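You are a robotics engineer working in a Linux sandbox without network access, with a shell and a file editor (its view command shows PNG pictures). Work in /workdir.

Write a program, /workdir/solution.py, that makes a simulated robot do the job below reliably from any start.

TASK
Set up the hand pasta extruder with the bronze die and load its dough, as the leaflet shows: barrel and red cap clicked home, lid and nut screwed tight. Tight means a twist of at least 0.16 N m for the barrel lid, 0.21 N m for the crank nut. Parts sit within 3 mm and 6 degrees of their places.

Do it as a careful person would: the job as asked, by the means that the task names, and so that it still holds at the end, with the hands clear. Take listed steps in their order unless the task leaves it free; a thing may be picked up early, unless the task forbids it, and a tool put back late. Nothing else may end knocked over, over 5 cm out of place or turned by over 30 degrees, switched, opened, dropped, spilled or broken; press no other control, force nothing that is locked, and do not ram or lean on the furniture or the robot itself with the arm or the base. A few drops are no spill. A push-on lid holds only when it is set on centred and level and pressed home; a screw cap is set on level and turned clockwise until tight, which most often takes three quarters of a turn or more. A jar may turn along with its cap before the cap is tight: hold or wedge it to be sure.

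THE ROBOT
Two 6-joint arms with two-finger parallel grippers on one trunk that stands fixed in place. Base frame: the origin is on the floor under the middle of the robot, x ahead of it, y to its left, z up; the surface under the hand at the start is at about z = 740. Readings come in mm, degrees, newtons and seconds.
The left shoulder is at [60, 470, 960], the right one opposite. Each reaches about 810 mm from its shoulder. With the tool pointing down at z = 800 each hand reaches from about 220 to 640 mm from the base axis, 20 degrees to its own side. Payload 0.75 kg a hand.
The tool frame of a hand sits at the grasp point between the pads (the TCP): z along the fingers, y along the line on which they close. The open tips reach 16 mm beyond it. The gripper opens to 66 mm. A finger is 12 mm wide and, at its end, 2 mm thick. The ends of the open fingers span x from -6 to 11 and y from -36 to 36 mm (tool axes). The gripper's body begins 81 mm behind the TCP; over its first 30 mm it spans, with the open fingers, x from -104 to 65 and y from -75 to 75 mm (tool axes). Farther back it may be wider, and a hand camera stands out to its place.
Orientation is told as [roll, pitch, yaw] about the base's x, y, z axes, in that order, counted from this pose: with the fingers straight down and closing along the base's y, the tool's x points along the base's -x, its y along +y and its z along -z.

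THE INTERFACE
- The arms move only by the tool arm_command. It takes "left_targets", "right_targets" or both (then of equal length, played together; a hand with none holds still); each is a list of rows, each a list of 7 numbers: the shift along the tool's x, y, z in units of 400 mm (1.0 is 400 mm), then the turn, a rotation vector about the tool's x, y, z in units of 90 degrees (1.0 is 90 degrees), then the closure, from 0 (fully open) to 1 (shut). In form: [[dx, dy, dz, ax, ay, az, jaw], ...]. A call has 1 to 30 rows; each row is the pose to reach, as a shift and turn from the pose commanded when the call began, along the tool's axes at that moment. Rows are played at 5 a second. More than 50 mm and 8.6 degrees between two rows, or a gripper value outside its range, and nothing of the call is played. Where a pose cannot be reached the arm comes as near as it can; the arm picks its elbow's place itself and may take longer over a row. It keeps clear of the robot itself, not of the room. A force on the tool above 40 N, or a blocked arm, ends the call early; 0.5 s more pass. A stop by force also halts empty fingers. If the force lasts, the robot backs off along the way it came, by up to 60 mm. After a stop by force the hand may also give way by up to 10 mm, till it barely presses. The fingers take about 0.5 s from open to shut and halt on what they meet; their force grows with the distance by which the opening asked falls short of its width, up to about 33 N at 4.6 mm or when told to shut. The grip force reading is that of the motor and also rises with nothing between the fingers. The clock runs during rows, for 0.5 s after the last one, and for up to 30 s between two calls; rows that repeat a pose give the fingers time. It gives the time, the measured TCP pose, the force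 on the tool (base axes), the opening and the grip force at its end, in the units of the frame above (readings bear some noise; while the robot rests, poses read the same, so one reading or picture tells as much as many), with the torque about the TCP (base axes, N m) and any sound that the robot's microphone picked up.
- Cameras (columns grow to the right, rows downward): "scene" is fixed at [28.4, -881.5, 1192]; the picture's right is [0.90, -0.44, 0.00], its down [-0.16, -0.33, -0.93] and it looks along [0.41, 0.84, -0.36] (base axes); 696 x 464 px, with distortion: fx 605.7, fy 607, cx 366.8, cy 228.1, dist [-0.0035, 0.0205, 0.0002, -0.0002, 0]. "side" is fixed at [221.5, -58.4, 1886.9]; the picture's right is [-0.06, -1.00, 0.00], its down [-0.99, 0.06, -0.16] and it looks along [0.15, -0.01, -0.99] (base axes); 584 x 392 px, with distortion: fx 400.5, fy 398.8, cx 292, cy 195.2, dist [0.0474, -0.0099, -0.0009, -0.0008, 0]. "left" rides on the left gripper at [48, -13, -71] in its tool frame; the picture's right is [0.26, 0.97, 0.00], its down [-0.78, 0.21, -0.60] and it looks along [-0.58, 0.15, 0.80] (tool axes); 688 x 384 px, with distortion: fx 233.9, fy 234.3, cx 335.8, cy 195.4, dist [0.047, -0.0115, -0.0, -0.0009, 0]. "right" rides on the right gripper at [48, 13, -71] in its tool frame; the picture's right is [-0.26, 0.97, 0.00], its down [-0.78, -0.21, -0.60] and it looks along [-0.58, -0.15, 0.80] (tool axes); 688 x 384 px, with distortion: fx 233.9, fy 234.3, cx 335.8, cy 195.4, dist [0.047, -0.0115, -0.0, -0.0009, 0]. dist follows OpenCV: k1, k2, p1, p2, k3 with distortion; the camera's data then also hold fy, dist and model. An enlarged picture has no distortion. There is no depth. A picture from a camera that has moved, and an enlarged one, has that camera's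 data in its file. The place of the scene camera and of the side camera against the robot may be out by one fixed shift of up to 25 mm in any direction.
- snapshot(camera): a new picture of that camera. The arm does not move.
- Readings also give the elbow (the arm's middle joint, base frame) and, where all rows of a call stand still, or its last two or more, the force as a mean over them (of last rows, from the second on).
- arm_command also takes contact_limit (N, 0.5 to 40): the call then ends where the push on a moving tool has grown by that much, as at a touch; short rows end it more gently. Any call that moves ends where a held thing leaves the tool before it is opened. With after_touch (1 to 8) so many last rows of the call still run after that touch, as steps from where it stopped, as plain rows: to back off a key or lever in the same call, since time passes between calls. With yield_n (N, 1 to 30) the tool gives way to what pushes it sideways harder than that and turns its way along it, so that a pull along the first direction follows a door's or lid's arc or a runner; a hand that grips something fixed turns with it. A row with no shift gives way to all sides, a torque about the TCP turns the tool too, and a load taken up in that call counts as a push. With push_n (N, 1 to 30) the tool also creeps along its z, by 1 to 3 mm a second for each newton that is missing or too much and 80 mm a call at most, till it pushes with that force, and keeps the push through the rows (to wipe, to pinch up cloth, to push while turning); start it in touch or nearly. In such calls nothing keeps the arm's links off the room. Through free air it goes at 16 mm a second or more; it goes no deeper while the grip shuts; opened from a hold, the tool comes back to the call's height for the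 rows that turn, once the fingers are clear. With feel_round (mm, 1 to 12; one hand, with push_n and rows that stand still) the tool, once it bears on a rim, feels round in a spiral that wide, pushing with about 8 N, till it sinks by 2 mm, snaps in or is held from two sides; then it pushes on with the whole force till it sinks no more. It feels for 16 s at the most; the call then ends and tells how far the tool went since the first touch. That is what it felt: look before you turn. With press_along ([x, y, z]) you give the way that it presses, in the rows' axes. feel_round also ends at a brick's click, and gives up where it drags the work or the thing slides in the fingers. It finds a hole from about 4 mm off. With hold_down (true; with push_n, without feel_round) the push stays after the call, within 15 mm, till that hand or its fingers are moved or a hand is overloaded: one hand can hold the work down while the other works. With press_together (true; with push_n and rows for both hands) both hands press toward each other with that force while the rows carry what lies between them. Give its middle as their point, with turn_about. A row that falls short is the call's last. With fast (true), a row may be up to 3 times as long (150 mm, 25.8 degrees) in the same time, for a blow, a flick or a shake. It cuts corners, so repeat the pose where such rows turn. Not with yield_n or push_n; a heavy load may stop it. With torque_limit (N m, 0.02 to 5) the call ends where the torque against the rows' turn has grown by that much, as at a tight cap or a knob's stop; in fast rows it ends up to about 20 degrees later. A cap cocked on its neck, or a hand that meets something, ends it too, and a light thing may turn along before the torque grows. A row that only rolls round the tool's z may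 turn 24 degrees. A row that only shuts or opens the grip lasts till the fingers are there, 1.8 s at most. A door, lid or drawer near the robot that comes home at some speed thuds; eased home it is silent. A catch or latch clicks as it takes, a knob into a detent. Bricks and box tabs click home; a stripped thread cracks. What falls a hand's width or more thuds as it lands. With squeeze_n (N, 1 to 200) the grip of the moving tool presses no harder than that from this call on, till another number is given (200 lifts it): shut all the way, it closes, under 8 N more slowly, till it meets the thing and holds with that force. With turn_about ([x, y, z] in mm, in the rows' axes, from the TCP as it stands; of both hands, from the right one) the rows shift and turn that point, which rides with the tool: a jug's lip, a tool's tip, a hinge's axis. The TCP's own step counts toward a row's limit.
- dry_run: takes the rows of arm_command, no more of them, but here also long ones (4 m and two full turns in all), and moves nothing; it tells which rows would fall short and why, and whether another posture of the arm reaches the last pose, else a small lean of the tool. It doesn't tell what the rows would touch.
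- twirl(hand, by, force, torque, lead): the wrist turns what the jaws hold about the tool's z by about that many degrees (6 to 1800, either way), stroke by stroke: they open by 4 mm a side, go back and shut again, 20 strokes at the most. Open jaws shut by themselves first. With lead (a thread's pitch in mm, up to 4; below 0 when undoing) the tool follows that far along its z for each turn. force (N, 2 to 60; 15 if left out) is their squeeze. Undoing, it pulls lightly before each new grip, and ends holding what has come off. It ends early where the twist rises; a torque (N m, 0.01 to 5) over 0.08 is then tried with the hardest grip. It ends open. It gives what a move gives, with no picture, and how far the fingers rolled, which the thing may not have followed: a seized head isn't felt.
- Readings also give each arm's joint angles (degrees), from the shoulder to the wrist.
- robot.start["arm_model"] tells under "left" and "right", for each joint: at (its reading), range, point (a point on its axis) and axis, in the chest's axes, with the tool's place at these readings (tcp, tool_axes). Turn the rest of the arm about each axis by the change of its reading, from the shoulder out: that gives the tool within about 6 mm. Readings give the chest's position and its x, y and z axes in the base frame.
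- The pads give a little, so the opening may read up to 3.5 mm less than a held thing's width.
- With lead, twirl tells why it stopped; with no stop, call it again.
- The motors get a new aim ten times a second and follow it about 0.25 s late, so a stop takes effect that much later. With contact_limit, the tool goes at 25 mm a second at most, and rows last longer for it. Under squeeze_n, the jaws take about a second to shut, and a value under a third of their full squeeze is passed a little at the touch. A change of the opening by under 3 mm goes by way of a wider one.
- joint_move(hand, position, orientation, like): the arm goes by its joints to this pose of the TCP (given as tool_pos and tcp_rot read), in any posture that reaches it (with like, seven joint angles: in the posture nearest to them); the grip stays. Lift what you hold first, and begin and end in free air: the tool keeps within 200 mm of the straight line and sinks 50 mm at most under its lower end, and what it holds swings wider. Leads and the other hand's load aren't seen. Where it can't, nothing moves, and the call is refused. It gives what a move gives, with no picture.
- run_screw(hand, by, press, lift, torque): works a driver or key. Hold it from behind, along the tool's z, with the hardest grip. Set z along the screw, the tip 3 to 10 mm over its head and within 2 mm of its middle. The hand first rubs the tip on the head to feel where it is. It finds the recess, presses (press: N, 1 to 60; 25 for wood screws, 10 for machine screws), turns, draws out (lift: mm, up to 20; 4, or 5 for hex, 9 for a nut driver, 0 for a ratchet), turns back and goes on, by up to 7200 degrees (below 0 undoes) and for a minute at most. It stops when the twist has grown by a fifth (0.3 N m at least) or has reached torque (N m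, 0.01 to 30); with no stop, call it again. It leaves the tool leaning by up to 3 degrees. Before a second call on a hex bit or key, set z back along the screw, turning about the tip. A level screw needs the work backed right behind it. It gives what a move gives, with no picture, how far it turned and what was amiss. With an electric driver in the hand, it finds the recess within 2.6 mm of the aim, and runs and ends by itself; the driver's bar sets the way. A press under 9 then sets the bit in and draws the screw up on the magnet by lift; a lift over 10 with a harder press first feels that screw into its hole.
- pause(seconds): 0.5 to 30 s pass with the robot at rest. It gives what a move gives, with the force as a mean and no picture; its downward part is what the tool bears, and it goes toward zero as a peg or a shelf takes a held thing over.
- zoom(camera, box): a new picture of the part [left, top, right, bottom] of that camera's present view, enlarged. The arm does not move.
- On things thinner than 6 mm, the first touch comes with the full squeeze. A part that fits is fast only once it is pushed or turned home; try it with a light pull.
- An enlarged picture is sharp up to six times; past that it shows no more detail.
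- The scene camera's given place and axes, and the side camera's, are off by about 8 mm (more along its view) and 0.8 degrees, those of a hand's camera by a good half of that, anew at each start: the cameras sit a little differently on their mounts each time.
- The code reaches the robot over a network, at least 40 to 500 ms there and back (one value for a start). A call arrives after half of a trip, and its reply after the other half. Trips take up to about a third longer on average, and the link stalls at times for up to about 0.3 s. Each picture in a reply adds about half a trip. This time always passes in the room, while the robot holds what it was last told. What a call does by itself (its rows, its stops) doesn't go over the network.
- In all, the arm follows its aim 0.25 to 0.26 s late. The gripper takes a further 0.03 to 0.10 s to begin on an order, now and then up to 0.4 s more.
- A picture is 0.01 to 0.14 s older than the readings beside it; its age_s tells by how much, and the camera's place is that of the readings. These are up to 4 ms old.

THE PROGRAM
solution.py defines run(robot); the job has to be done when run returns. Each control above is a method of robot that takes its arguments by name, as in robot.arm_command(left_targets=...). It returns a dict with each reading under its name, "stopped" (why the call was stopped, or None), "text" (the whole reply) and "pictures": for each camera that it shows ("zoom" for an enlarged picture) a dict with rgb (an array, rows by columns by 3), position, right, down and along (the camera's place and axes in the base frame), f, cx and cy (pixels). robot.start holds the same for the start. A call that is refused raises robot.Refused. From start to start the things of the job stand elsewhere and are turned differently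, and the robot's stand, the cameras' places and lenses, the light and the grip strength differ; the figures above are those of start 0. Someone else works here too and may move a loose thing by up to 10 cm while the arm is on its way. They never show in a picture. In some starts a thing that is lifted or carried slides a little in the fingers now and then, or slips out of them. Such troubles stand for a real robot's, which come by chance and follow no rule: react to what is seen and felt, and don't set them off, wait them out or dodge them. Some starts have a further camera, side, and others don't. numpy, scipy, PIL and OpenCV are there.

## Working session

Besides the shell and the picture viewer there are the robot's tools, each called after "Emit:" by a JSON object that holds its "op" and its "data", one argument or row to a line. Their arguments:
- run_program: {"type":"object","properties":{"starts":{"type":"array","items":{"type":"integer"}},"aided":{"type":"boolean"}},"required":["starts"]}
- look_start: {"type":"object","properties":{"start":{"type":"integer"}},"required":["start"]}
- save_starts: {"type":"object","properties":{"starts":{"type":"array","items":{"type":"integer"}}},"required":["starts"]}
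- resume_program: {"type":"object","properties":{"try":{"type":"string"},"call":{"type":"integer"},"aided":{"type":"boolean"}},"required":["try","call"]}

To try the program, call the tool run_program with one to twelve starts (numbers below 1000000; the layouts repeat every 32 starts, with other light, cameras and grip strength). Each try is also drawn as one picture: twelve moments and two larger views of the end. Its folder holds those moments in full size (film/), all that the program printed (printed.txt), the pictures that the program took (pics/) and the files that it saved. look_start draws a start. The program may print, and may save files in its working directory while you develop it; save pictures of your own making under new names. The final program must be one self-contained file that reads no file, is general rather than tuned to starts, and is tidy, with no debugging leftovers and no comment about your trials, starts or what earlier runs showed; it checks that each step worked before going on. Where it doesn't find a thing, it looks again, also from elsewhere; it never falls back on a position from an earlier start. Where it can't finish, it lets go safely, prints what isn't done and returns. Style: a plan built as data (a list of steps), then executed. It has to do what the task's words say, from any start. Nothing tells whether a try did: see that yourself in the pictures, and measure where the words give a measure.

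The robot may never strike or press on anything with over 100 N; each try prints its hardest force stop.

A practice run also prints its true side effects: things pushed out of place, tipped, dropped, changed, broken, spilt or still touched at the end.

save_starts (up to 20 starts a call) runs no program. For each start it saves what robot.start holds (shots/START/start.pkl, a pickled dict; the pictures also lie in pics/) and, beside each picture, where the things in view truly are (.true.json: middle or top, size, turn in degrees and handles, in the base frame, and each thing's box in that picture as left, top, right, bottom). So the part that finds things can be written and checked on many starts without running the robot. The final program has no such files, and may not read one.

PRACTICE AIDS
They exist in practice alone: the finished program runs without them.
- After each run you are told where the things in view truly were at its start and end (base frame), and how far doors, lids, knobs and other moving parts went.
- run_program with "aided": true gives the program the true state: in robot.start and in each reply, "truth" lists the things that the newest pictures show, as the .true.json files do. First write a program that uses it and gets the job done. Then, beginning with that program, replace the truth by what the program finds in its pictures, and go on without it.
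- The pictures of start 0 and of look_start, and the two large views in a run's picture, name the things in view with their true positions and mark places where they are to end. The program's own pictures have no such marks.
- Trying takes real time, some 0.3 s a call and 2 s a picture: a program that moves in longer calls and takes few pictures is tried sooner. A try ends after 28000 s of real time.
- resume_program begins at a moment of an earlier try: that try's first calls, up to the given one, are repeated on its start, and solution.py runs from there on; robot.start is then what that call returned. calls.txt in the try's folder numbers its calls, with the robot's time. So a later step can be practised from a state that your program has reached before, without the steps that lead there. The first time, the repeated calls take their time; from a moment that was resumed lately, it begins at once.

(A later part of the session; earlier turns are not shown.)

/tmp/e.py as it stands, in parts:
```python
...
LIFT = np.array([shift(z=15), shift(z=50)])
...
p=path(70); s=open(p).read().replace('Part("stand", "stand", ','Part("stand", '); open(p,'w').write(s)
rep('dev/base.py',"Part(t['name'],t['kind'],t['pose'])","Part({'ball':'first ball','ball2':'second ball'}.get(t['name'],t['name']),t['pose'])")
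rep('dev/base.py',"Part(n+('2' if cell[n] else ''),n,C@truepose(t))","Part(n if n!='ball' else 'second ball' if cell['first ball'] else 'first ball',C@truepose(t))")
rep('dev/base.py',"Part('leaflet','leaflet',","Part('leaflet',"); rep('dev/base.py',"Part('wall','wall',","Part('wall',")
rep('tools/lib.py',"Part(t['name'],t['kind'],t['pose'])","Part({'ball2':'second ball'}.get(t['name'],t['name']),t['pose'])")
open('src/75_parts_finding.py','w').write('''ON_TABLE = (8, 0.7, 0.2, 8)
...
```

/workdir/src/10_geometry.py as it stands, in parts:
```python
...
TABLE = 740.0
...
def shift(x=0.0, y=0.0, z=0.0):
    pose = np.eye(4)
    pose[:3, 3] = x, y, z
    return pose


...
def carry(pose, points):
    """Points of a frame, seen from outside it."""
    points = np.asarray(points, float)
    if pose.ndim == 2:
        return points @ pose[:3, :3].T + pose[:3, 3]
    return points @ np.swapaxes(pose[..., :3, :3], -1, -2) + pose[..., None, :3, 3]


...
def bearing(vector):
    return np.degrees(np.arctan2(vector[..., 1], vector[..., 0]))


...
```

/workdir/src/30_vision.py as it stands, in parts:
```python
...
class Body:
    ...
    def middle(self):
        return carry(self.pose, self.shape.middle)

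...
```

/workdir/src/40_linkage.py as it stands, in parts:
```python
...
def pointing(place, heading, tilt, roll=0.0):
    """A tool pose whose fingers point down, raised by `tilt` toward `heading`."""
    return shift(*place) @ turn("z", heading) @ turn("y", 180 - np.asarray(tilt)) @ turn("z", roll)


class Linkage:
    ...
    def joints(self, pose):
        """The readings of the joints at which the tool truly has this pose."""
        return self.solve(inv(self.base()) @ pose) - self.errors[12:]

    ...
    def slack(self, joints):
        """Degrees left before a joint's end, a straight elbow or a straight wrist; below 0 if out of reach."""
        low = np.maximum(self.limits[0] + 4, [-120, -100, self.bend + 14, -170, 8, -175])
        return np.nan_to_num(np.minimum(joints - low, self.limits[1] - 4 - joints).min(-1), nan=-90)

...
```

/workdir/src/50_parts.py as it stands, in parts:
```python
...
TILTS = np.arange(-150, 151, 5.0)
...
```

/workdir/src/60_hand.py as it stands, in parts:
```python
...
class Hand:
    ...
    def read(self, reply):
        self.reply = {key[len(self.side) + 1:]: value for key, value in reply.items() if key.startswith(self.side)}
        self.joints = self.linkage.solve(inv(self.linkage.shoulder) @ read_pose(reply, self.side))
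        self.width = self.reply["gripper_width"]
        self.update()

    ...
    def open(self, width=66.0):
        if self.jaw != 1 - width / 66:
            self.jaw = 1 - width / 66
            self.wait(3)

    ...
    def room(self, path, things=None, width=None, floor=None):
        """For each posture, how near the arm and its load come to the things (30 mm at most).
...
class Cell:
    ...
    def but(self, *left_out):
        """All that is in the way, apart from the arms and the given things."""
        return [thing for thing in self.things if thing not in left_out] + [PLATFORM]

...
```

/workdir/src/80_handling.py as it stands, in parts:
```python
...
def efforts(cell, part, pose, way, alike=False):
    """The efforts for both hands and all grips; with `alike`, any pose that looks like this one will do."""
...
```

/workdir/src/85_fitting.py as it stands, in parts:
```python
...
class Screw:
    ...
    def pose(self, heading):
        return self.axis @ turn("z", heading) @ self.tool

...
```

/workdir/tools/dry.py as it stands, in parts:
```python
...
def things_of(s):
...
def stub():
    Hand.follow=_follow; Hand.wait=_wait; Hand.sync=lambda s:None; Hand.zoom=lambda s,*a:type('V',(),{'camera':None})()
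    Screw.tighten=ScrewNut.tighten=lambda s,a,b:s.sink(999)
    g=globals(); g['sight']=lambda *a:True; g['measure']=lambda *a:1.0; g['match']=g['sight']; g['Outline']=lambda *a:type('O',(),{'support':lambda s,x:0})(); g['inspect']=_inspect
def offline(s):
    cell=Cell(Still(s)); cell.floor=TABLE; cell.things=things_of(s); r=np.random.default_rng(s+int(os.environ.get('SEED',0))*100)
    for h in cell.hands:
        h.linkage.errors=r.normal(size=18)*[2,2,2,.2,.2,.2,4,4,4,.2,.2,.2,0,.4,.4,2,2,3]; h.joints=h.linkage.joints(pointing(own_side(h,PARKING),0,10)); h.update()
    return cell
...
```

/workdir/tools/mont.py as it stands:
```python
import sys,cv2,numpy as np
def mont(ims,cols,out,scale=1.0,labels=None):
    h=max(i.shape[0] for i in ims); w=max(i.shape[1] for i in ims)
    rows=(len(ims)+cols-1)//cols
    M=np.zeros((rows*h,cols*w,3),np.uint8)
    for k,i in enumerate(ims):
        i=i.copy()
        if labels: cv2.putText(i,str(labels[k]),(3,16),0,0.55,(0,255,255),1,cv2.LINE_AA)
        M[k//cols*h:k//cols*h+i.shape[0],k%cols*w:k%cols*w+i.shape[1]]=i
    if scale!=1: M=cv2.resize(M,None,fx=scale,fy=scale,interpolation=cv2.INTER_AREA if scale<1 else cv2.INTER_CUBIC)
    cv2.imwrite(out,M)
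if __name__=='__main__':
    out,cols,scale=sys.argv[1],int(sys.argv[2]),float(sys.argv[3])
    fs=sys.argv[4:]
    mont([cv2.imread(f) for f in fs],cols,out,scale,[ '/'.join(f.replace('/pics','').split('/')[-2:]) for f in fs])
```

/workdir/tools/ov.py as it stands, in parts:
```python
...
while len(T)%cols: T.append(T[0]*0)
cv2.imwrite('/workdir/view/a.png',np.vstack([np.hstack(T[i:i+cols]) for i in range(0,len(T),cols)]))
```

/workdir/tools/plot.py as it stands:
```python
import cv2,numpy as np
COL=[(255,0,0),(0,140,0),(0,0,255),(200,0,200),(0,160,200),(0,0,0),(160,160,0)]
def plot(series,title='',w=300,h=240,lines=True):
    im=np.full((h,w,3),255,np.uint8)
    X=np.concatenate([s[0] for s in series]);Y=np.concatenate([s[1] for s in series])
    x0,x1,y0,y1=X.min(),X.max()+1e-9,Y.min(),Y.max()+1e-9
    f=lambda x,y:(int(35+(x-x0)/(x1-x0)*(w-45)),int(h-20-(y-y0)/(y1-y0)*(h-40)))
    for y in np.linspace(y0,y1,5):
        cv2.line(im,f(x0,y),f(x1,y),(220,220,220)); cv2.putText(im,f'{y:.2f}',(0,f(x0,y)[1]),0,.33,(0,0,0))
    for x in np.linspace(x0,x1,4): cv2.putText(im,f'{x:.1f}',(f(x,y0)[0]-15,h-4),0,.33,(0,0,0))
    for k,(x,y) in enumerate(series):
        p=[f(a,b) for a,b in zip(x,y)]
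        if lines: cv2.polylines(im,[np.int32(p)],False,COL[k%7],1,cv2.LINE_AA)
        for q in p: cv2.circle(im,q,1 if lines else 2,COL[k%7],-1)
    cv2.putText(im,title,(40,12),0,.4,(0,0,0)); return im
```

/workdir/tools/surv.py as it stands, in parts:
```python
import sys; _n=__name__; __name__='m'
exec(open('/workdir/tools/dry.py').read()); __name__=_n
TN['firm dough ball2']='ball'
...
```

```bash
cd /workdir && cat src/87_checking.py src/90_plan.py dev/base.py dev/full.py tools/dry.py
```

```text
# ---------------------------------------------------------------- before and after the fitting

def bring_out(cell):
    """Moves the parts to the front that the growing extruder would wall in before their turn has come."""
    lying, walled = {part: part.pose for part in cell.things}, []
    for step in (step for _, step in PLAN if isinstance(step, Put)):
        part, base = (cell[name] for name in step.names)
        walled.append((part, least_of(efforts(cell, part, part.pose, LIFT))))
        part.pose = base.pose @ step.seat
    for part, pose in lying.items():
        part.pose = pose
    for part, later in walled:
        if later > HARD and least_of(efforts(cell, part, part.pose, LIFT)) < later - 2:
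            set_aside(cell, part)


def inspect(cell):
    """Measures the whole extruder with both hands' cameras."""
    points = np.concatenate([cell[name].points for name in ("barrel", "crank", "wire arm", "pan")])
    built, across = [thing for thing in cell.things if cell["stand"] in thing.chain()], None
    for hand in cell.hands:
        hand.open()
        hand.travel(hand.vantage(points, 300, 35, across, ignore=built))
        across = (points.mean(0) - hand.camera.pose[:3, 3]) * [1, 1, 0]
    views = [hand.zoom(points, 10) for hand in cell.hands]
    for name in ("crank", "wire arm"):
        part, poses = cell[name], cell[name].pose @ turn("z", range(-30, 31, 2))
        part.pose = max(poses, key=lambda pose: sum(Outline(view, Body(part.shape, pose)).support(1) for view in views))
    if measure(cell, views, cell["barrel"], (0.15, 0.5, 2, 1)) < 0.5:
        raise Trouble("the extruder is not made out")


def straighten(cell):
    """Presses the barrel upright by its lid, as the work on it may have tilted it in the ring."""
    step = Screw("lid", 0, 0, 0)
    step.cell, step.part = cell, cell["lid"]
    for attempt in range(5):
        inspect(cell)
        log('straighten', lean(cell["barrel"].pose), brief('nut', 'stand'))  #dev
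        if lean(cell["barrel"].pose) < 0.45 + 0.08 * attempt:
            return
        hand, step.tool, low, high = step.prepare()
        pose, offset = step.pose((low + high) / 2), (step.part.pose - step.axis)[:2, 3]
        go(hand, shift(*offset) @ pose @ shift(z=-STAND_OFF))
        hand.engage(step.part.kind.grips[0])
        close_in(hand, shift(*offset) @ pose)
        grasp(hand, step.part)
        hand.glide(shift(*-0.3 * attempt * offset) @ pose, 2, 14 * DOWN)
        release(hand)
    raise Trouble("the barrel stays tilted")


def align(cell):
    """Leads the crank and the wire arm to where the leaflet shows them."""
    for _ in range(4):
        swings = [(cell["crank"], CRANK_KNOB, CRANK_END), (cell["wire arm"], WIRE_KNOB, WIRE_END)]
        misses = [wrap(bearing((inv(cell["stand"].pose) @ part.pose)[:, 0]) - end) for part, _, end in swings]
        log('align', np.array(misses), brief('crank', 'wire arm'))  #dev
        if np.abs(misses).max() < 2.4:
            return
        for (part, knob, end), miss in zip(swings, misses):
            if abs(miss) >= 2.4:
                lead(cell, part, knob, end - 0.6 * np.sign(miss))
                release(cell.hands[0])
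        inspect(cell)
    raise Trouble("the crank or the wire arm stays askew")


def stand_back(cell):
    for hand in cell.hands:
        park(hand)
# ---------------------------------------------------------------- the plan

PLAN = [
    ("find the parts", survey),
    ("bring out the parts that lie close behind the stand", bring_out),
    ("slide the pan under the ring", Put("pan", "stand", shift(-8.6, 0, RAILS) @ turn("z", 90), (4.5,), 55,
                                         way=[shift(z=18), shift(-50, 0, 18), shift(-105, 0, 20)])),
    ("hang the wire arm on the post", Put("wire arm", "stand", POST @ shift(z=52.2) @ turn("z", WIRE_END), (31.1,), 9)),
    ("lay the bronze die in the ring", Put("die", "stand", shift(z=69.3), (21.7,), 30)),
    ("click the red cap on the post", Put("cap", "stand", POST @ shift(z=72.6), (10.3,), 9, (6, 10, 14, 20))),
    ("click the barrel into the ring", Put("barrel", "stand", shift(z=77) @ turn("z", -90), (14,), 32, (12, 16, 20, 26))),
    ("set the funnel on the hopper", Put("funnel", "barrel", HOPPER @ shift(z=97), (8,), 25)),
    ("lower the auger into the barrel", Put("auger", "barrel", shift(z=14) @ turn("z", 135), (136,), 26)),
    ("set the lid on the barrel", Put("lid", "barrel", shift(z=147.1), (55, 29.5, 9), 30)),
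    ("screw the lid tight", Screw("lid", 138.1, 3, 1050)),
    ("put the crank on the auger", Key("crank", "auger", shift(z=155.1), (33.7, 20.5), 11)),
    ("set the nut on the auger", Put("nut", "auger", shift(z=183.1), (5.3,), 14)),
    ("screw the nut tight", ScrewNut("nut", 176.7, 1, 2190)),
    ("load the first dough ball", Load("first ball", 31)),
    ("load the second dough ball", Load("second ball", 59.5)),
    ("put the pusher on the dough", Put("pusher", "barrel", HOPPER @ shift(z=89), (44, 16), 26)),
    ("stand the barrel upright", straighten),
    ("turn the crank and the wire arm to their places", align),
    ("take the hands away", stand_back),
]
ATTEMPTS = 7


def free_hands(cell):
    for hand in cell.hands * 3:
        with contextlib.suppress(Trouble):
            let_go(hand)


def carry_out(cell, step):
    """Does a step, starting it anew after each mishap. Returns the last trouble if it never works."""
    cell.heard = ""
    for _ in range(ATTEMPTS):
        try:
            step(cell)
            return None
        except Trouble as trouble:
            last = trouble
            mishap(cell, trouble)  #dev
            free_hands(cell)
    return last


def run(robot):
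    cell = Cell(robot)
    for done, (text, step) in enumerate(PLAN):
        log('STEP', text)  #dev
        trouble = carry_out(cell, step)
        save(cell, text)  #dev
        if trouble:
            carry_out(cell, stand_back)
            print(f"Could not {text}: {trouble}.")
            print("Not done: " + "; ".join(text for text, _ in PLAN[done:]) + ".")
            return
    print("The extruder is set up and loaded.")
# development harness: log, checkpoints, overlays
import pickle, time, os, sys, traceback, re
cv2.setNumThreads(1)
np.set_printoptions(suppress=True, linewidth=220, precision=1)
class Dev: robot=None; n=0; pic=0
def log(*a):
    r=Dev.robot
    with open('log.txt','a') as f: print(f'{r.count:4d} {r.clock:6.1f} {time.process_time():5.1f}',*[f'{x:.2f}' if isinstance(x,float) else x for x in a],file=f)
class Proxy:
    def __init__(s,robot): s._r=robot; s.start=robot.start; s.Refused=robot.Refused; s.count=0; s.clock=0.; s.truth={}; s.note(robot.start); Dev.robot=s
    def note(s,r):
        for t in r.get('truth') or []:
            n=t['name']
            if n=='firm dough ball':
                b=[k for k in(n,n+'2') if k in s.truth]; d=[norm(np.subtract(s.truth[k]['centre'],t['centre'])) for k in b]
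                n=n if not b else n+'2' if len(b)==1 and d[0]>10 else b[int(np.argmin(d))]
            s.truth[n]=t
    def __getattr__(s,name):
        def f(**kw):
            s.count+=1; r=getattr(s._r,name)(**kw); s.clock=r.get('clock',s.clock); s.note(r); s.last=r
            x=[l for l in r['text'].splitlines() if not re.match(r'(left_|right_|chest|clock|truth)',l) and l.strip()]
            k=re.sub(r'[-\d.]+','',' '.join(x))
            if name not in('zoom','snapshot') and (r.get('stopped') or k not in SEEN or re.search('sound|hear|click|thud|crack',k)): SEEN.add(k); log('TEXT',name,' | '.join(x)[:400])
            return r
        return f
SEEN=set()
TN={'small floured pan':'pan','swing wire arm':'wire arm','bronze rigatoni die':'die','hopper funnel':'funnel','feed auger':'auger','extruder crank':'crank','firm dough ball':'ball','firm dough ball2':'ball','loop pusher':'pusher','post cap':'cap','extruder barrel':'barrel','barrel lid':'lid','crank nut':'nut','steel spaghetti die':'steel die','extruder stand':'stand','dough board':'board','drying block':'block'}
def true(name):
    t=[t for k,t in Dev.robot.truth.items() if TN.get(k)==name]
    return ' '.join(f"TRUE{x['centre']} yaw {x['yaw']} tilt {x['tilt']} z {x['foot_top_z']}" for x in t)
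def truepose(t):
    n=TN[t['name']]; s=KINDS[n].shape; R=turn('z',t['yaw']+(90 if n=='stand' else 0))
    if n=='crank' and t['tilt']>45: R=R@turn('x',90)
    T=shift(*t['centre'])@R@shift(*-s.middle)
    T[2,3]=max(740,t['foot_top_z'][0])+(11 if n=='crank' else 0)
    return T
def overlay(view,bodies,k=1,most=900):
    im=cv2.resize(np.ascontiguousarray(view.rgb[:,:,::-1]),None,fx=k,fy=k,interpolation=cv2.INTER_CUBIC)
    for i,b in enumerate(bodies):
        o=Outline(view,b,most)
        if len(o.rows)<1: continue
        o.project()
        for p in (o.pixels+.5)*k-.5: cv2.circle(im,tuple(int(x) for x in np.round(p*16)),14,[(0,255,0),(255,0,255),(0,255,255),(255,255,0),(0,0,255)][i%5],-1,cv2.LINE_AA,4)
    return im
def show(tag,views,bodies):
    Dev.pic+=1; os.makedirs('o',exist_ok=True)
    cv2.imwrite(f'o/{Dev.robot.count:04d}_{tag.replace(" ","")}.jpg',np.hstack([overlay(v,bodies)[:382,:688] for v in views]),[1,88])
    record('views',(tag,Dev.robot.count,[{**viewdata(v),'rgb':cv2.imencode('.jpg',v.rgb,[1,97,cv2.IMWRITE_JPEG_SAMPLING_FACTOR,cv2.IMWRITE_JPEG_SAMPLING_FACTOR_444])[1]} for v in views],[freeze(b) for b in bodies],[freeze(b) for b in views[0].screens if isinstance(b,Part)]))
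def record(name,x):
    with open(name+'.pkl','ab') as f: pickle.dump(x,f)
def freeze(b): return dict(name=b.name,kind=[k for k,v in KINDS.items() if v is b.kind][0],pose=b.pose,rides=b.rides and b.rides.name,extra={k:v for k,v in vars(b).items() if k not in('name','kind','shape','local','rides','grip')})
def save(cell,tag):
    os.makedirs('ck',exist_ok=True)
    st=dict(start={**cell.robot.start,'pictures':{h:{**cell.robot.start['pictures'][h],'rgb':np.zeros((384,688,0))} for h in('left','right')}},count=cell.robot.count,truth=cell.robot.truth,things=[freeze(b) for b in cell.things],cell={k:v for k,v in vars(cell).items() if k not in('robot','things','hands','missing')},
      hands=[({k:getattr(h,k) for k in('aim','jaw','trim','trim_doubt','joints','width')},vars(h.linkage),h.held and (h.held.name,h.held.kind.grips.index(h.grip))) for h in cell.hands])
    pickle.dump(st,open(f'ck/{cell.robot.count}.pkl','wb')); log('CHECKPOINT',tag)
def load(robot,path):
    st=pickle.load(open(path,'rb')); now=robot.start; robot.start=st['start']; robot.count=st['count']; robot.truth={**st['truth'],**robot.truth}
    cell=Cell(robot); vars(cell).update(st['cell'])
    for t in st['things']: p=Part({'ball':'first ball','ball2':'second ball'}.get(t['name'],t['name']),t['pose']); vars(p).update(t['extra']); cell.things.append(p)
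    for h,(a,l,held) in zip(cell.hands,st['hands']):
        vars(h).update(a); vars(h.linkage).update(l); h.update()
        if held: h.held=cell[held[0]]; h.grip=h.held.kind.grips[held[1]]; h.held.ride(h.tool)
        if now and 'left_tool_pos' in now: h.read(now)
    for t in st['things']:
        if t['rides'] and cell[t['rides']]: cell[t['name']].ride(cell[t['rides']])
    return cell
def from_truth(cell):
    T=cell.robot.truth; C=cell['stand'].pose@inv(truepose(T['extruder stand'])); cell.floor=TABLE
    for k,t in T.items():
        if k in TN and k!='extruder stand': n=TN[k]; cell.things.append(Part(n if n!='ball' else 'second ball' if cell['first ball'] else 'first ball',C@truepose(t)))
    cell.things.append(Part('leaflet',cell['stand'].pose@shift(225)))
    cell.things.append(Part('wall',cell['stand'].pose@shift(0,690)))
def viewdata(v): return dict(rgb=v.rgb,f=v.f,cx=v.centre[0],cy=v.centre[1],pose=v.camera.pose,robot=[([PALM,FOREARM,UPPER_ARM,*FINGERS].index(b.shape),b.pose) for b in v.screens if not isinstance(b,Part)])
job=run
def mishap(cell,t):
    cell.robot.zoom(camera='scene',box=[0,0,696,464]); tb=traceback.extract_tb(t.__traceback__)
    log('TROUBLE',t,'@','>'.join(f.name for f in tb[1:]),*[f'{h.side} w{h.width} '+(true(h.held.name.replace('first ','').replace('second ','')) if h.held else '') for h in cell.hands if h.grip])
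def run(robot):
    robot=Proxy(robot)
    try: experiment(robot)
    except Exception: log(traceback.format_exc()); print(traceback.format_exc().splitlines()[-1])
    log('END')
def brief(*names):
    T={TN.get(k):t for k,t in Dev.robot.truth.items()}
    return ' '.join(f"{n}{[int(x) for x in T[n]['centre']]} y{T[n]['yaw']:.0f} t{T[n]['tilt']}" for n in names if n in T)
def experiment(robot): job(robot)
# kinematic stub: python3 tools/dry.py [-v] layouts...
exec(open('/workdir/tools/lib.py').read())
import traceback
np.set_printoptions(precision=1)
VERB='-v' in sys.argv; LOG=[]
def log(*a):
    s=' '.join(f'{x:.1f}' if isinstance(x,float) else str(x) for x in a); LOG.append(s)
    if VERB and not any(k in s for k in('close in','peck','  down','VERIFY','stroke','set down','press')): print(s)
def brief(*a): return ''
true=brief
def truth(s):
    T=[]
    for f in sorted(glob.glob(f'/workdir/shots/{s}/pics/*.true.json')):
        d=json.load(open(f))
        for t in d if isinstance(d,list) else d['things']:
            if not any(u['name']==t['name'] and u['centre']==t['centre'] for u in T if 'centre' in u) and 'centre' in t: T.append(t)
    return T
def truepose(t):
    n=TN[t['name']]; sh=KINDS[n].shape; R=turn('z',t['yaw']+(90 if n=='stand' else 0))
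    if n=='barrel' and t['tilt']>80: R=R@turn('y',6)
    if n in('crank','barrel') and t['tilt']>45: R=R@turn('x',t['tilt'])
    P=shift(*t['centre'])@R@shift(*-sh.middle)
    if n!='barrel' or t['tilt']<45: P[2,3]=max(740,t['foot_top_z'][0])+(11 if n=='crank' else 0)
    return P
def things_of(s):
    out=[]
    for t in truth(s):
        if t['name'] in TN:
            n=TN[t['name']]; out.append(Part(n if n!='ball' else 'second ball' if any(p.name=='first ball' for p in out) else 'first ball',truepose(t)))
    get={p.name:p for p in out}
    if 'stand' not in get: get['stand']=Part('stand',shift(165,115)@shift(*get['steel die'].pose[:3,3])); out.append(get['stand'])
    x,y,a={1:(325,5,2),10:(260,-76,5),11:(272,122,-2),12:(337,27,0),13:(308,-91,1),18:(306,68,-6),4:(307,-31,-6),6:(299,-38,-1),7:(316,-33,-2)}.get(s,(315,0,0))
    return out+[Part('leaflet',get['stand'].pose@shift(x,y)@turn('z',a)@shift(-96.5)),Part('wall',get['stand'].pose@shift(0,690))]
PLAN0=list(PLAN)
class S: rows=0; hits=[]
def _follow(self,path,wrench=None,**o):
    path=np.array(path); assert np.isfinite(path).all(); S.rows+=len(path)+6
    for t in self.cell.but(self.held)+self.other.bodies:
        r=self.room(path[::2],[t],self.width,TABLE).min()
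        if r<-1.5 and sys._getframe(3).f_code.co_name!='lead': S.hits.append(f'{self.side}/{t.name or "platform"} {r:.0f} in {sys._getframe(3).f_code.co_name}'); log('HIT',S.hits[-1])
    self.joints=path[-1]; self.update(); return np.zeros(6)
def _wait(self,rows,**o):
    self.width=66*(1-self.jaw); S.rows+=rows+3; self.update()
def grasp(hand,part): hand.jaw=1; hand.width=hand.grip.width-1; hand.update(); S.rows+=8
_insp=inspect
def _inspect(cell):
    P={n:cell[n].local for n in('crank','wire arm')}; _insp(cell); S.n+=1
    for n in P: cell[n].local=P[n]
    cell['barrel'].local=shift(z=77)@turn('x',S.n==1 and 1.5 or 0)@turn('z',-90)
    if S.n==2: cell['wire arm'].local=cell['wire arm'].local@turn('z',8)
def stub():
    Hand.follow=_follow; Hand.wait=_wait; Hand.sync=lambda s:None; Hand.zoom=lambda s,*a:type('V',(),{'camera':None})()
    Screw.tighten=ScrewNut.tighten=lambda s,a,b:s.sink(999)
    g=globals(); g['sight']=lambda *a:True; g['measure']=lambda *a:1.0; g['match']=g['sight']; g['Outline']=lambda *a:type('O',(),{'support':lambda s,x:0})(); g['inspect']=_inspect
def offline(s):
    cell=Cell(Still(s)); cell.floor=TABLE; cell.things=things_of(s); r=np.random.default_rng(s+int(os.environ.get('SEED',0))*100)
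    for h in cell.hands:
        h.linkage.errors=r.normal(size=18)*[2,2,2,.2,.2,.2,4,4,4,.2,.2,.2,0,.4,.4,2,2,3]; h.joints=h.linkage.joints(pointing(own_side(h,PARKING),0,10)); h.update()
    return cell
def play(s,cell=None):
    cell=cell or offline(s); S.rows=S.n=0; t0=time.process_time(); out=[]
    PLAN[:]=__import__("copy").deepcopy(PLAN0)
    for text,step in PLAN:
        if step is survey: continue
        LOG.clear(); S.hits=[]; cell.heard='snap'; log('STEP',text); t1=time.process_time(); tag=(getattr(step,'names',0) or [text.replace(' ','_')])[0].replace(' ','')
        if hasattr(step,'names') and not cell[step.names[0]]: out.append(tag+':unseen'); continue
        try: step(cell); e=''
        except Trouble as x:
            e=' FAIL '+str(x)
            if VERB: print(traceback.format_exc()[-700:])
            if '-x' in sys.argv: return cell
            for h in cell.hands:
                if h.held: h.held.ride(None)
                h.held=None; h.joints=h.linkage.joints(pointing(own_side(h,PARKING),0,10)); h.update()
            if hasattr(step,'names'): step.part.ride(step.base); step.part.local=getattr(step,'rest',step.seat)
            elif hasattr(step,'sink'): step.sink(9999)
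        n=sum(l.startswith('take') for l in LOG); dt=time.process_time()-t1
        c=[float(l.split()[-1]) for l in LOG if l.startswith('fetch')]
        if e or n>1 or S.hits or dt>12 or c and c[-1]>9: out.append(f"{tag}:"+(f'{n}x' if n>1 else '')+(f' c{c[-1]:.0f}' if c and c[-1]>9 else '')+(f' {dt:.0f}s' if dt>12 else '')+e+(' HIT '+','.join(sorted(set(S.hits))[:2]) if S.hits else ''))
    print(f"L{s} ring{cell['stand'].pose[:2,3].round().astype(int)} {S.rows/5:.0f}s cpu{time.process_time()-t0:.0f} |",' | '.join(out),flush=True)
    return cell
if __name__=='__main__':
    stub()
    for a in sys.argv[1:]:
        if a.isdigit(): cell=play(int(a))
```

```bash
cd /workdir && time tools/dryall 0 1 7 8 12 13 16 18 | uniq | tail -30 | cut -c1-600
```

```text
L0 ring[471   0] 1172s cpu21 | 
L1 ring[471   0] 1140s cpu32 | cap:2x | barrel:2x | secondball: cinf FAIL NOGRIP the second ball
L7 ring[521   0] 1307s cpu28 | barrel: FAIL no clear way for the right arm | funnel:2x | firstball:2x | secondball:3x | stand_the_barrel_upright: HIT left/lid -3 in straighten
L8 ring[571 -50] 1203s cpu31 | pan: cinf FAIL NOGRIP the pan | funnel: cinf FAIL NOGRIP the funnel | auger:2x | firstball: cinf FAIL no clear way for the left arm | pusher:2x | stand_the_barrel_upright: HIT right/lid -3 in straighten
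L12 ring[471 -50] 1090s cpu23 | screw_the_nut_tight: HIT right/left finger -2 in __call__ | firstball:2x | secondball: cinf FAIL NOGRIP the second ball | pusher:2x
L13 ring[471  50] 1104s cpu34 | pan:2x | barrel: cinf 16s FAIL NOGRIP the barrel | lid: cinf FAIL NOGRIP the lid | stand_the_barrel_upright: HIT left/lid -3 in straighten
L16 ring[571  50] 1518s cpu21 | pan:2x HIT left/right finger -6 in bring | die:2x | barrel:2x | auger:2x | lid:2x | nut:2x | stand_the_barrel_upright: HIT left/lid -3 in straighten
L18 ring[521 -50] 1213s cpu27 | barrel:2x | funnel:2x | firstball: cinf FAIL no clear way for the left arm | secondball:2x | pusher:2x
real	2m4.215s
user	3m36.429s
sys	0m6.382s
```

```bash
cd /workdir && cat tools/lib.py | cut -c1-220 && ls tools && cat src/40_linkage.py
```

```text
import glob,sys,pickle,json,time,os
sys.path.insert(0,'/workdir/tools')
for _f in sorted(glob.glob('/workdir/src/[0-9][0-9]_*.py')):
    exec(compile(open(_f).read(),_f,'exec'))
from mont import mont
from plot import plot
np.set_printoptions(suppress=True,linewidth=220,precision=2)
def campose(p):
    T=np.eye(4); R=np.c_[p['right'],p['down'],p['along']]; u,_,v=np.linalg.svd(R); T[:3,:3]=u@v; T[:3,3]=p['position']; return T
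def overlay(view,bodies,k=1,crop=None,most=900,col=None):
    im=cv2.resize(np.ascontiguousarray(view.rgb[:,:,::-1]),None,fx=k,fy=k,interpolation=cv2.INTER_CUBIC); allp=[]
    for i,b in enumerate(bodies):
        o=Outline(view,b,most)
        if len(o.rows)<1: continue
        o.project(); allp.append(o.pixels)
        for p in (o.pixels+.5)*k-.5: cv2.circle(im,tuple(int(x) for x in np.round(p*16)),16,col or [(0,255,0),(255,0,255),(0,255,255),(255,255,0),(0,0,255)][i%5],-1,cv2.LINE_AA,4)
    if crop and allp:
        p=allp[0]*k; c=(p.min(0)+p.max(0))/2; r=np.ptp(p,axis=0).max()/2*1.12+4; s=crop/(2*r)
        im=cv2.warpAffine(im,np.array([[s,0,crop/2-s*c[0]],[0,s,crop/2-s*c[1]]]),(crop,crop),flags=cv2.INTER_AREA)
    return im
TN={'small floured pan':'pan','swing wire arm':'wire arm','bronze rigatoni die':'die','hopper funnel':'funnel','feed auger':'auger','extruder crank':'crank','firm dough ball':'ball','loop pusher':'pusher','post cap':'cap
def undist(p):
    K=np.array([[p['f'],0,p['cx']],[0,p['fy'],p['cy']],[0,0,1]]); K2=K.copy(); K2[1,1]=p['f']
    return dict(p,rgb=cv2.undistort(p['rgb'],K,np.array(p['dist']),None,K2))
class Still:
    def __init__(s,n): s.start=pickle.load(open(f'/workdir/shots/{n}/start.pkl','rb'))
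    def zoom(s,camera,box): return {'pictures':{'zoom':undist(s.start['pictures'][camera])}}
def loadpic(f):
    p=json.load(open(f[:-4]+'.json')); p['rgb']=cv2.imread(f)[:,:,::-1].copy(); return p
def records(f):
    out=[]
    for g in sorted(glob.glob(f)):
        with open(g,'rb') as h:
            while True:
                try: out.append(pickle.load(h))
                except EOFError: break
    return out
def thaw(r):
    tag,n,V,B,S=r; P={t['name']:Part({'ball2':'second ball'}.get(t['name'],t['name']),t['pose']) for t in S+B}
    views=[View({**v,'rgb':cv2.imdecode(v['rgb'],1)},Body(None,v['pose']),[Body([PALM,FOREARM,UPPER_ARM,*FINGERS][i],p) for i,p in v['robot']]+list(P.values())) for v in V]
    return views,[P[t['name']] for t in B]
def log(*a): print(*[f'{x:.2f}' if isinstance(x,float) else x for x in a])
def show(*a): pass
def record(*a): pass
build.py
calrec.pkl
cams.pkl
dry.py
dryall
ed.py
lay.py
lg
lib.py
lk.pkl
meas1.py
meas2.py
meas3.py
meas4.py
meas5.py
meas6.py
meas7.py
mont.py
offline.py
ov.py
params.json
params2.json
plot.py
pshapes.py
stitch.py
surv.py
# ---------------------------------------------------------------- an arm's linkage

DOWNWARD = np.diag([-1.0, 1.0, -1.0])


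def read_pose(reply, side):
    pose = shift(*reply[side + "_tool_pos"])
    pose[:3, :3] = Rotation.from_euler("xyz", reply[side + "_tcp_rot"], degrees=True).as_matrix() @ DOWNWARD
    return pose


def picture_pose(picture):
    pose = shift(*picture["position"])
    pose[:3, :3] = Rotation.from_matrix(np.c_[picture["right"], picture["down"], picture["along"]]).as_matrix()
    return pose


def pointing(place, heading, tilt, roll=0.0):
    """A tool pose whose fingers point down, raised by `tilt` toward `heading`."""
    return shift(*place) @ turn("z", heading) @ turn("y", 180 - np.asarray(tilt)) @ turn("z", roll)


class Linkage:
    """One arm's joints as the robot believes them to be, and the errors found by calibration.

    `errors` holds the steps by which the shoulder and the camera's mount are off, then the joints' zeros.
    """

    DOUBT = np.array([40, 40, 4, 0.8, 0.8, 6, 5, 5, 6, 0.3, 0.3, 0.3, 0.01, 0.6, 0.6, 2.5, 2.5, 4])

    def __init__(self, start, side):
        model = start["arm_model"][side]
        moving = [0, 1, 3, 4, 5, 6]
        points, axes = np.array(model["point"])[moving], np.array(model["axis"])[moving]
        upper, fore, hand = points[2] - points[1], points[4] - points[2], model["tcp"] - points[4]
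        self.shoulder = shift(*(points[1] + np.round(start["chest position"])))
        self.lengths = norm([upper, fore, hand], axis=1)
        self.bend = np.degrees(np.arccos(unit(upper) @ unit(fore)))
        self.bend = model["at"][3] - self.bend
        self.signs = np.sign([axes[0, 2], 1, 1, axes[3] @ fore, 1, axes[5] @ hand])
        self.limits = np.array(model["range"])[moving].T
        self.drawn_mount = inv(read_pose(start, side)) @ picture_pose(start["pictures"][side])
        self.errors, self.doubt, self.sightings = np.zeros(18), self.DOUBT.copy(), []

    def frames(self, joints):
        """The six links' frames, seen from the shoulder; the last is the tool's."""
        q = np.moveaxis(np.asarray(joints, float), -1, 0)
        upper, fore, hand = self.lengths
        frames = [turn("z", q[0])]
        frames.append(frames[-1] @ turn("y", q[1] + self.bend))
        frames.append(frames[-1] @ shift(z=upper) @ turn("y", q[2] - self.bend))
        frames.append(frames[-1] @ shift(z=fore) @ turn("z", q[3]))
        frames.append(frames[-1] @ turn("y", q[4]))
        frames.append(frames[-1] @ turn("z", q[5]) @ shift(z=hand))
        return frames

    def solve(self, pose):
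        """The joint angles for tool poses seen from the shoulder; NaN where out of reach."""
        upper, fore, hand = self.lengths
        wrist = pose[..., :3, 3] - hand * pose[..., :3, 2]
        span = norm(wrist, axis=-1)
        span = np.where((span < upper + fore) & (span > 50), span, np.nan)
        rise = np.arccos((upper ** 2 + span ** 2 - fore ** 2) / (2 * upper * span))
        lift = np.degrees(np.arccos(wrist[..., 2] / span) - rise)
        fold = 180 - np.degrees(np.arccos((upper ** 2 + fore ** 2 - span ** 2) / (2 * upper * fore)))
        rest = turn("y", -lift - fold) @ turn("z", -bearing(wrist)) @ pose
        return np.stack([bearing(wrist), lift - self.bend, fold + self.bend, bearing(rest[..., :, 2]), lean(rest),
                         bearing(rest[..., 2, :2] * [-1, 1])], -1)

    def base(self, errors=None):
        return nudged(self.shoulder, (self.errors if errors is None else errors)[:6])

    def mount(self, errors=None):
        return nudged(self.drawn_mount, (self.errors if errors is None else errors)[6:12])

    def tool(self, joints, errors=None):
        """Where the tool truly is at these readings of the joints."""
        errors = self.errors if errors is None else errors
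        return self.base(errors) @ self.frames(joints + errors[12:])[-1]

    def joints(self, pose):
        """The readings of the joints at which the tool truly has this pose."""
        return self.solve(inv(self.base()) @ pose) - self.errors[12:]

    def links(self, joints):
        return [self.base() @ frame for frame in self.frames(joints + self.errors[12:])]

    def jacobian(self, joints, point):
        """How a point that rides with the tool shifts and turns for one degree of each joint."""
        axes, origins = np.array([(link[:3, k], link[:3, 3])
                                  for link, k in zip(self.links(joints), (2, 1, 1, 2, 1, 2))]).transpose(1, 0, 2)
        return np.r_[np.radians(np.cross(axes, point - origins)).T, axes.T]

    def sag(self, joints):
        """How far the joints hang from their aims, and how far their friction lets them stick either way."""
        links = self.links(joints)
        elbow, wrist, palm = links[2][:3, 3], links[3][:3, 3], carry(links[5], (0, 0, -100))
        lever = sum(-share * np.degrees(self.jacobian(joints, mass)[2]) * (np.arange(6) < count) / 1000
                    for share, mass, count in ((0.35, elbow, 2), (0.25, wrist, 3), (0.4, palm, 6)))
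        return lever * [0, 3.15, 2.4, 14, 11, 0], np.abs(lever) * [0, 1.5, 0, 0, 0, 0] + [0.27, 0.12, 0.28, 0.2, 0.07, 0.3]

    def slack(self, joints):
        """Degrees left before a joint's end, a straight elbow or a straight wrist; below 0 if out of reach."""
        low = np.maximum(self.limits[0] + 4, [-120, -100, self.bend + 14, -170, 8, -175])
        return np.nan_to_num(np.minimum(joints - low, self.limits[1] - 4 - joints).min(-1), nan=-90)

    def calibrate(self, joints, camera_pose, covariance):
        """Takes in one more measured pose of the camera and fits the errors to all of them."""
        self.sightings.append((joints, camera_pose, inv(np.linalg.cholesky(covariance + loose(0.1, 0.1, 0.02, 0.02)))))
        self.refit()

    def recentre(self, correction):
        """Moves all that was measured by a correction that brings the shoulder near its drawn place."""
        self.sightings = [(joints, correction @ pose, whiten) for joints, pose, whiten in self.sightings]
        self.errors[:6] = gap(self.shoulder, correction @ self.base())
        self.doubt[[0, 1, 5]] = 6, 6, 2.5
        self.refit()

    def remount(self, place):
        """Takes in a direct measure of the camera's place on the hand."""
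        self.drawn_mount[:3, 3], self.errors[6:9], self.doubt[6:9] = place, 0, (0.5, 0.5, 0.7)
        self.refit()

    def refit(self):
        postures, seen, whiten = (np.array(column) for column in zip(*self.sightings))

        def misfit(errors):
            poses = self.tool(postures, errors) @ self.mount(errors)
            spins = Rotation.from_matrix(seen[:, :3, :3] @ poses[:, :3, :3].transpose(0, 2, 1)).as_rotvec(degrees=True)
            return (whiten @ np.c_[(seen - poses)[:, :3, 3], spins][..., None])[..., 0]

        weights = np.ones((len(seen), 1))
        for _ in range(4):
            now = misfit(self.errors)
            slopes = np.array([((misfit(self.errors + 0.001 * step) - now) * weights).ravel() / 0.001
                               for step in np.eye(18)]).T
            self.errors = self.errors - np.linalg.solve(
                slopes.T @ slopes + np.diag(self.doubt ** -2),
                slopes.T @ (now * weights).ravel() + self.errors / self.doubt ** 2)
            weights = 1 / np.sqrt(1 + (misfit(self.errors) ** 2).sum(1, keepdims=True) / 40)
```

```bash
cd /workdir && cat > tools/top.py <<'EOF'
# top views of layouts: python3 tools/top.py layouts...
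import sys; A=[int(a) for a in sys.argv[1:] if a.isdigit()]; sys.argv=sys.argv[:1]
__name__='x'; exec(open('/workdir/tools/dry.py').read())
def top(things,tag,k=.55):
    im=np.full((int(760*k),int(1200*k),3),255,np.uint8); P=lambda p:np.int32(np.c_[600-p[:,1],950-p[:,0]]*k)
    for x in range(200,951,100): cv2.line(im,(0,int((950-x)*k)),(999,int((950-x)*k)),(230,230,230)); cv2.putText(im,str(x),(0,int((950-x)*k)),0,.35,(0,0,0))
    for y in range(-500,501,100): cv2.line(im,(int((600-y)*k),0),(int((600-y)*k),999),(230,230,230) if y else (150,150,150))
    for t in things:
        if t.name=='wall': continue
        for s in t.shape.solids: cv2.polylines(im,[cv2.convexHull(P(carry(t.pose,s.skin)))],True,(200,100,0),1,cv2.LINE_AA)
    for t in things: cv2.putText(im,t.name.replace('first ball','b1').replace('second ball','b2'),tuple(int(v) for v in P(t.middle[None])[0]),0,.38,(0,0,200),1,cv2.LINE_AA)
    cv2.putText(im,tag,(30,20),0,.7,(0,0,0),2); return im
if A:
    ims=[top(things_of(s),f'L{s}') for s in A]; ims+=[ims[0]*0]*(len(ims)%2)
    cv2.imwrite('/workdir/view/a.png',np.vstack([np.hstack(ims[i:i+2]) for i in range(0,len(ims),2)]))
EOF
rm -f view/a.png; python3 tools/top.py 1 7 8 12 13 18
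```

```text
(no output)
```

View /workdir/view/a.png

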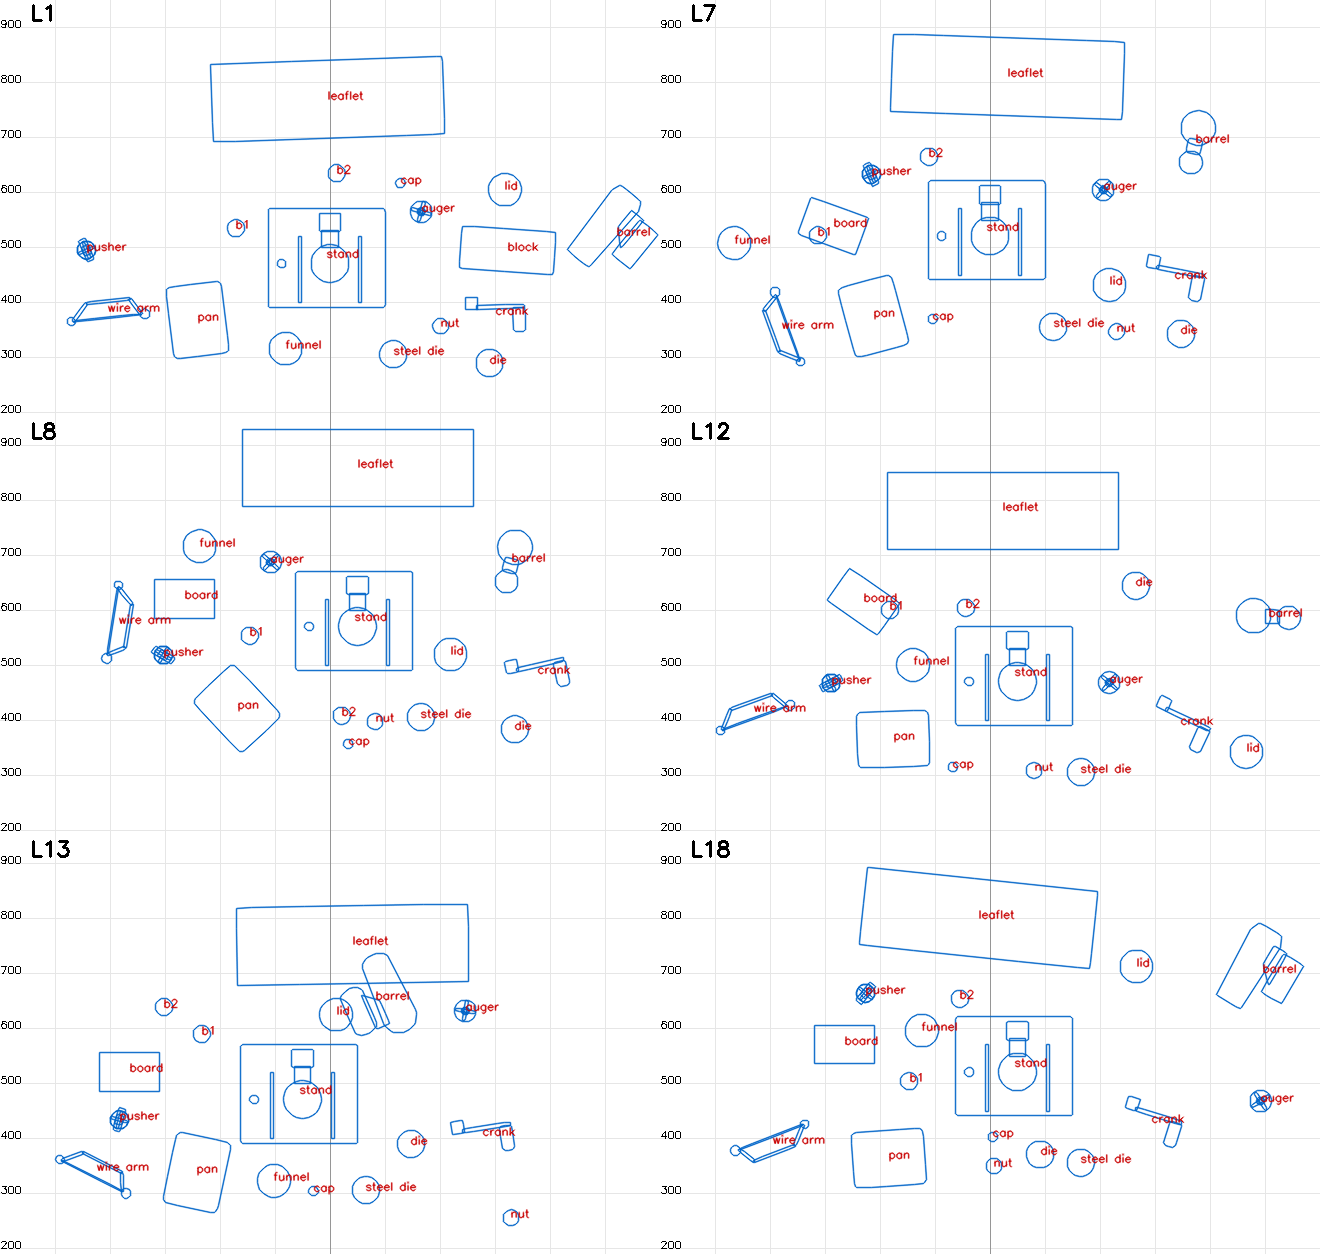

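```bash
cd /workdir && cat > /tmp/w1.py <<'EOF'
import sys; A=sys.argv[1:]; sys.argv=sys.argv[:1]
__name__='x'; exec(open('/workdir/tools/dry.py').read()); stub()
for a in A:
    s,n=a.split(':'); cell=offline(int(s)); part=cell[n.replace('_',' ')]
    def rep(tag):
        T=efforts(cell,part,part.pose,LIFT); o=[]
        for (h,g),c in T.items():
            b=np.unravel_index(c.argmin(),c.shape); o.append(f'{h.side[0]} {c[b]:.1f} n{np.isfinite(c).sum()} t{TILTS[b[0]]:.0f} h{bearing((part.pose@g.poses[b])[:,2]):.0f}')
        print(a,tag,o)
    rep('now')
    cell.things=[t for t in cell.things if not t.kind.grips or t is part]; rep('only fixed')
    cell.things=[part]; rep('alone')
EOF
export OMP_NUM_THREADS=1 OPENBLAS_NUM_THREADS=1; python3 /tmp/w1.py 1:second_ball 7:second_ball 12:second_ball 18:second_ball 8:funnel 8:auger 7:barrel 8:barrel 13:barrel 13:lid 18:barrel 18:lid
```

```text
1:second_ball now ['l inf n0 t-150 h-159', 'r inf n0 t-150 h-159']
1:second_ball only fixed ['l inf n0 t-150 h-159', 'r inf n0 t-150 h-159']
1:second_ball alone ['l inf n0 t-150 h-159', 'r inf n0 t-150 h-159']
7:second_ball now ['l 3.6 n3 t45 h-8', 'r inf n0 t-150 h-38']
7:second_ball only fixed ['l 2.4 n19 t45 h-23', 'r inf n0 t-150 h-38']
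7:second_ball alone ['l 2.2 n26 t45 h-38', 'r inf n0 t-150 h-38']
12:second_ball now ['l 2.3 n14 t40 h-33', 'r inf n0 t-150 h102']
12:second_ball only fixed ['l 2.3 n25 t40 h-33', 'r inf n0 t-150 h102']
12:second_ball alone ['l 1.7 n34 t40 h-33', 'r inf n0 t-150 h102']
18:second_ball now ['l inf n0 t-150 h-0', 'r inf n0 t-150 h-0']
18:second_ball only fixed ['l 6.2 n1 t-50 h-45', 'r inf n0 t-150 h-0']
18:second_ball alone ['l 3.9 n3 t55 h-45', 'r inf n0 t-150 h-0']
8:funnel now ['l 1.8 n31 t45 h-23', 'r inf n0 t-150 h67']
8:funnel only fixed ['l 1.8 n34 t45 h-23', 'r inf n0 t-150 h67']
8:funnel alone ['l 1.8 n40 t45 h-23', 'r inf n0 t-150 h67']
8:auger now ['l 1.1 n79 t50 h-27', 'r inf n0 t-150 h-132']
8:auger only fixed ['l 1.1 n87 t50 h-27', 'r inf n0 t-150 h-132']
8:auger alone ['l 1.1 n87 t50 h-27', 'r inf n0 t-150 h-132']
7:barrel now ['l inf n0 t-150 h-12', 'r 0.5 n152 t30 h3']
7:barrel only fixed ['l inf n0 t-150 h-12', 'r 0.5 n158 t30 h3']
7:barrel alone ['l inf n0 t-150 h-12', 'r 0.5 n158 t30 h3']
8:barrel now ['l inf n0 t-150 h-14', 'r 0.5 n152 t30 h16']
8:barrel only fixed ['l inf n0 t-150 h-14', 'r 0.5 n154 t30 h16']
8:barrel alone ['l inf n0 t-150 h-14', 'r 0.5 n154 t30 h16']
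13:barrel now ['l inf n0 t-150 h-11', 'r inf n0 t-150 h-11']
13:barrel only fixed ['l inf n0 t-150 h-11', 'r inf n0 t-150 h-11']
13:barrel alone ['l inf n0 t-150 h-11', 'r 2.7 n8 t110 h41']
13:lid now ['l inf n0 t-150 h3', 'r inf n0 t-150 h3']
13:lid only fixed ['l inf n0 t-150 h3', 'r inf n0 t-150 h3']
13:lid alone ['l inf n0 t-150 h3', 'r inf n0 t-150 h3']
18:barrel now ['l inf n0 t-150 h120', 'r 0.4 n76 t-80 h-6']
18:barrel only fixed ['l inf n0 t-150 h120', 'r 0.4 n78 t-80 h-6']
18:barrel alone ['l inf n0 t-150 h120', 'r 0.4 n78 t-80 h-6']
18:lid now ['l inf n0 t-150 h53', 'r 1.8 n32 t40 h23']
18:lid only fixed ['l inf n0 t-150 h53', 'r 1.8 n32 t40 h23']
18:lid alone ['l inf n0 t-150 h53', 'r 1.8 n32 t40 h23']
```

```bash
cd /workdir && cat > /tmp/w2.py <<'EOF'
import sys; A=sys.argv[1:]; sys.argv=sys.argv[:1]
__name__='x'; exec(open('/workdir/tools/dry.py').read()); stub()
s,n,k=A[0].split(':'); cell=offline(int(s)); part=cell[n.replace('_',' ')]; h=cell.hands[int(k)]; g=part.kind.grips[0]
print(h.linkage.limits,h.linkage.bend,h.linkage.lengths,h.linkage.shoulder[:3,3], part.pose[:3,3])
for t in (45,50,55,60,65,-50,-55):
  for hd in eval(A[1]):
    P=pointing(carry(part.pose,g.place),hd+180*(t<0),t)@shift(-2,0,-12)
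    q=h.linkage.joints(np.array([P,P@shift(z=-70),shift(z=50)@P]))
    print(t,hd,q[0].round(),h.linkage.slack(q).round(),np.ptp(q,axis=0).max().round(),h.room(q[:1],cell.but(part),g.opening),h.room(q[:1],[part],g.opening,TABLE))
EOF
python3 /tmp/w2.py 1:second_ball:1 "(20,38,55)"
```

```text
[[-175. -104.    2. -175. -105. -175.]
 [ 175.   70.  178.  175.  126.  175.]] 11.233173912502792 [305.8 300.1 199.8] [  60. -470.  960.] [635. -12. 740.]
45 20 [ 43.  76.  27. -31.  36.  37.] [-10.  11.  -4.] 33.0 [-99.] [-99.]
45 38 [38. 72. 37. -5. 26. -1.] [-6.  8.  0.] 29.0 [-99.] [-99.]
45 55 [ 34.  75.  29.  21.  34. -38.] [-9. 11. -3.] 32.0 [-99.] [-99.]
50 20 [ 43.  73.  38. -44.  27.  50.] [-7. 12. -0.] 29.0 [-99.] [-99.]
50 38 [38. 69. 45. -6. 15.  0.] [-3. -2.  3.] 27.0 [-22.] [4.3]
50 55 [ 34.  72.  39.  34.  25. -51.] [-6. 12.  0.] 28.0 [-99.] [-99.]
55 20 [ 44.  71.  44. -62.  22.  68.] [-5. 12.  2.] 34.0 [-99.] [-99.]
55 38 [38. 68. 51. -9.  6.  3.] [-2. -6.  1.] 165.0 [-25.9] [4.3]
55 55 [ 33.  70.  45.  53.  20. -70.] [-4. 10.  2.] 37.0 [-99.] [-99.]
60 20 [ 44.  71.  48. -84.  20.  90.] [-5. 11.  2.] 36.0 [-99.] [-99.]
60 38 [  38.   67.   55. -167.    1.  161.] [ -7. -11.  -8.] 155.0 [-99.] [-99.]
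60 55 [ 33.  70.  50.  78.  18. -95.] [-4. 12.  3.] 39.0 [-99.] [-99.]
65 20 [  44.   71.   51. -105.   21.  110.] [-5. 10.  2.] 30.0 [-99.] [-99.]
65 38 [  38.   68.   58. -180.    9.  175.] [-10. -12.  -9.] 26.0 [-99.] [-99.]
65 55 [  33.   70.   52.  101.   19. -118.] [-4. 11.  3.] 31.0 [-99.] [-99.]
-50 20 [  43.   72.   39.  -45.   26. -128.] [-6. 12.  0.] 28.0 [-99.] [-99.]
-50 38 [  38.   69.   47.   -6.   14. -180.] [-9. -5. -9.] 26.0 [-99.] [-99.]
-50 55 [ 34.  71.  41.  35.  24. 127.] [-5. 11.  1.] 27.0 [-99.] [-99.]
-55 20 [  44.   71.   45.  -64.   22. -110.] [-5. 12.  2.] 34.0 [-99.] [-99.]
-55 38 [  38.   68.   52.  -10.    5. -176.] [-5. -6. -7.] 167.0 [-99.] [-99.]
-55 55 [ 33.  70.  46.  55.  19. 108.] [-4. 10.  2.] 37.0 [-99.] [-99.]
```

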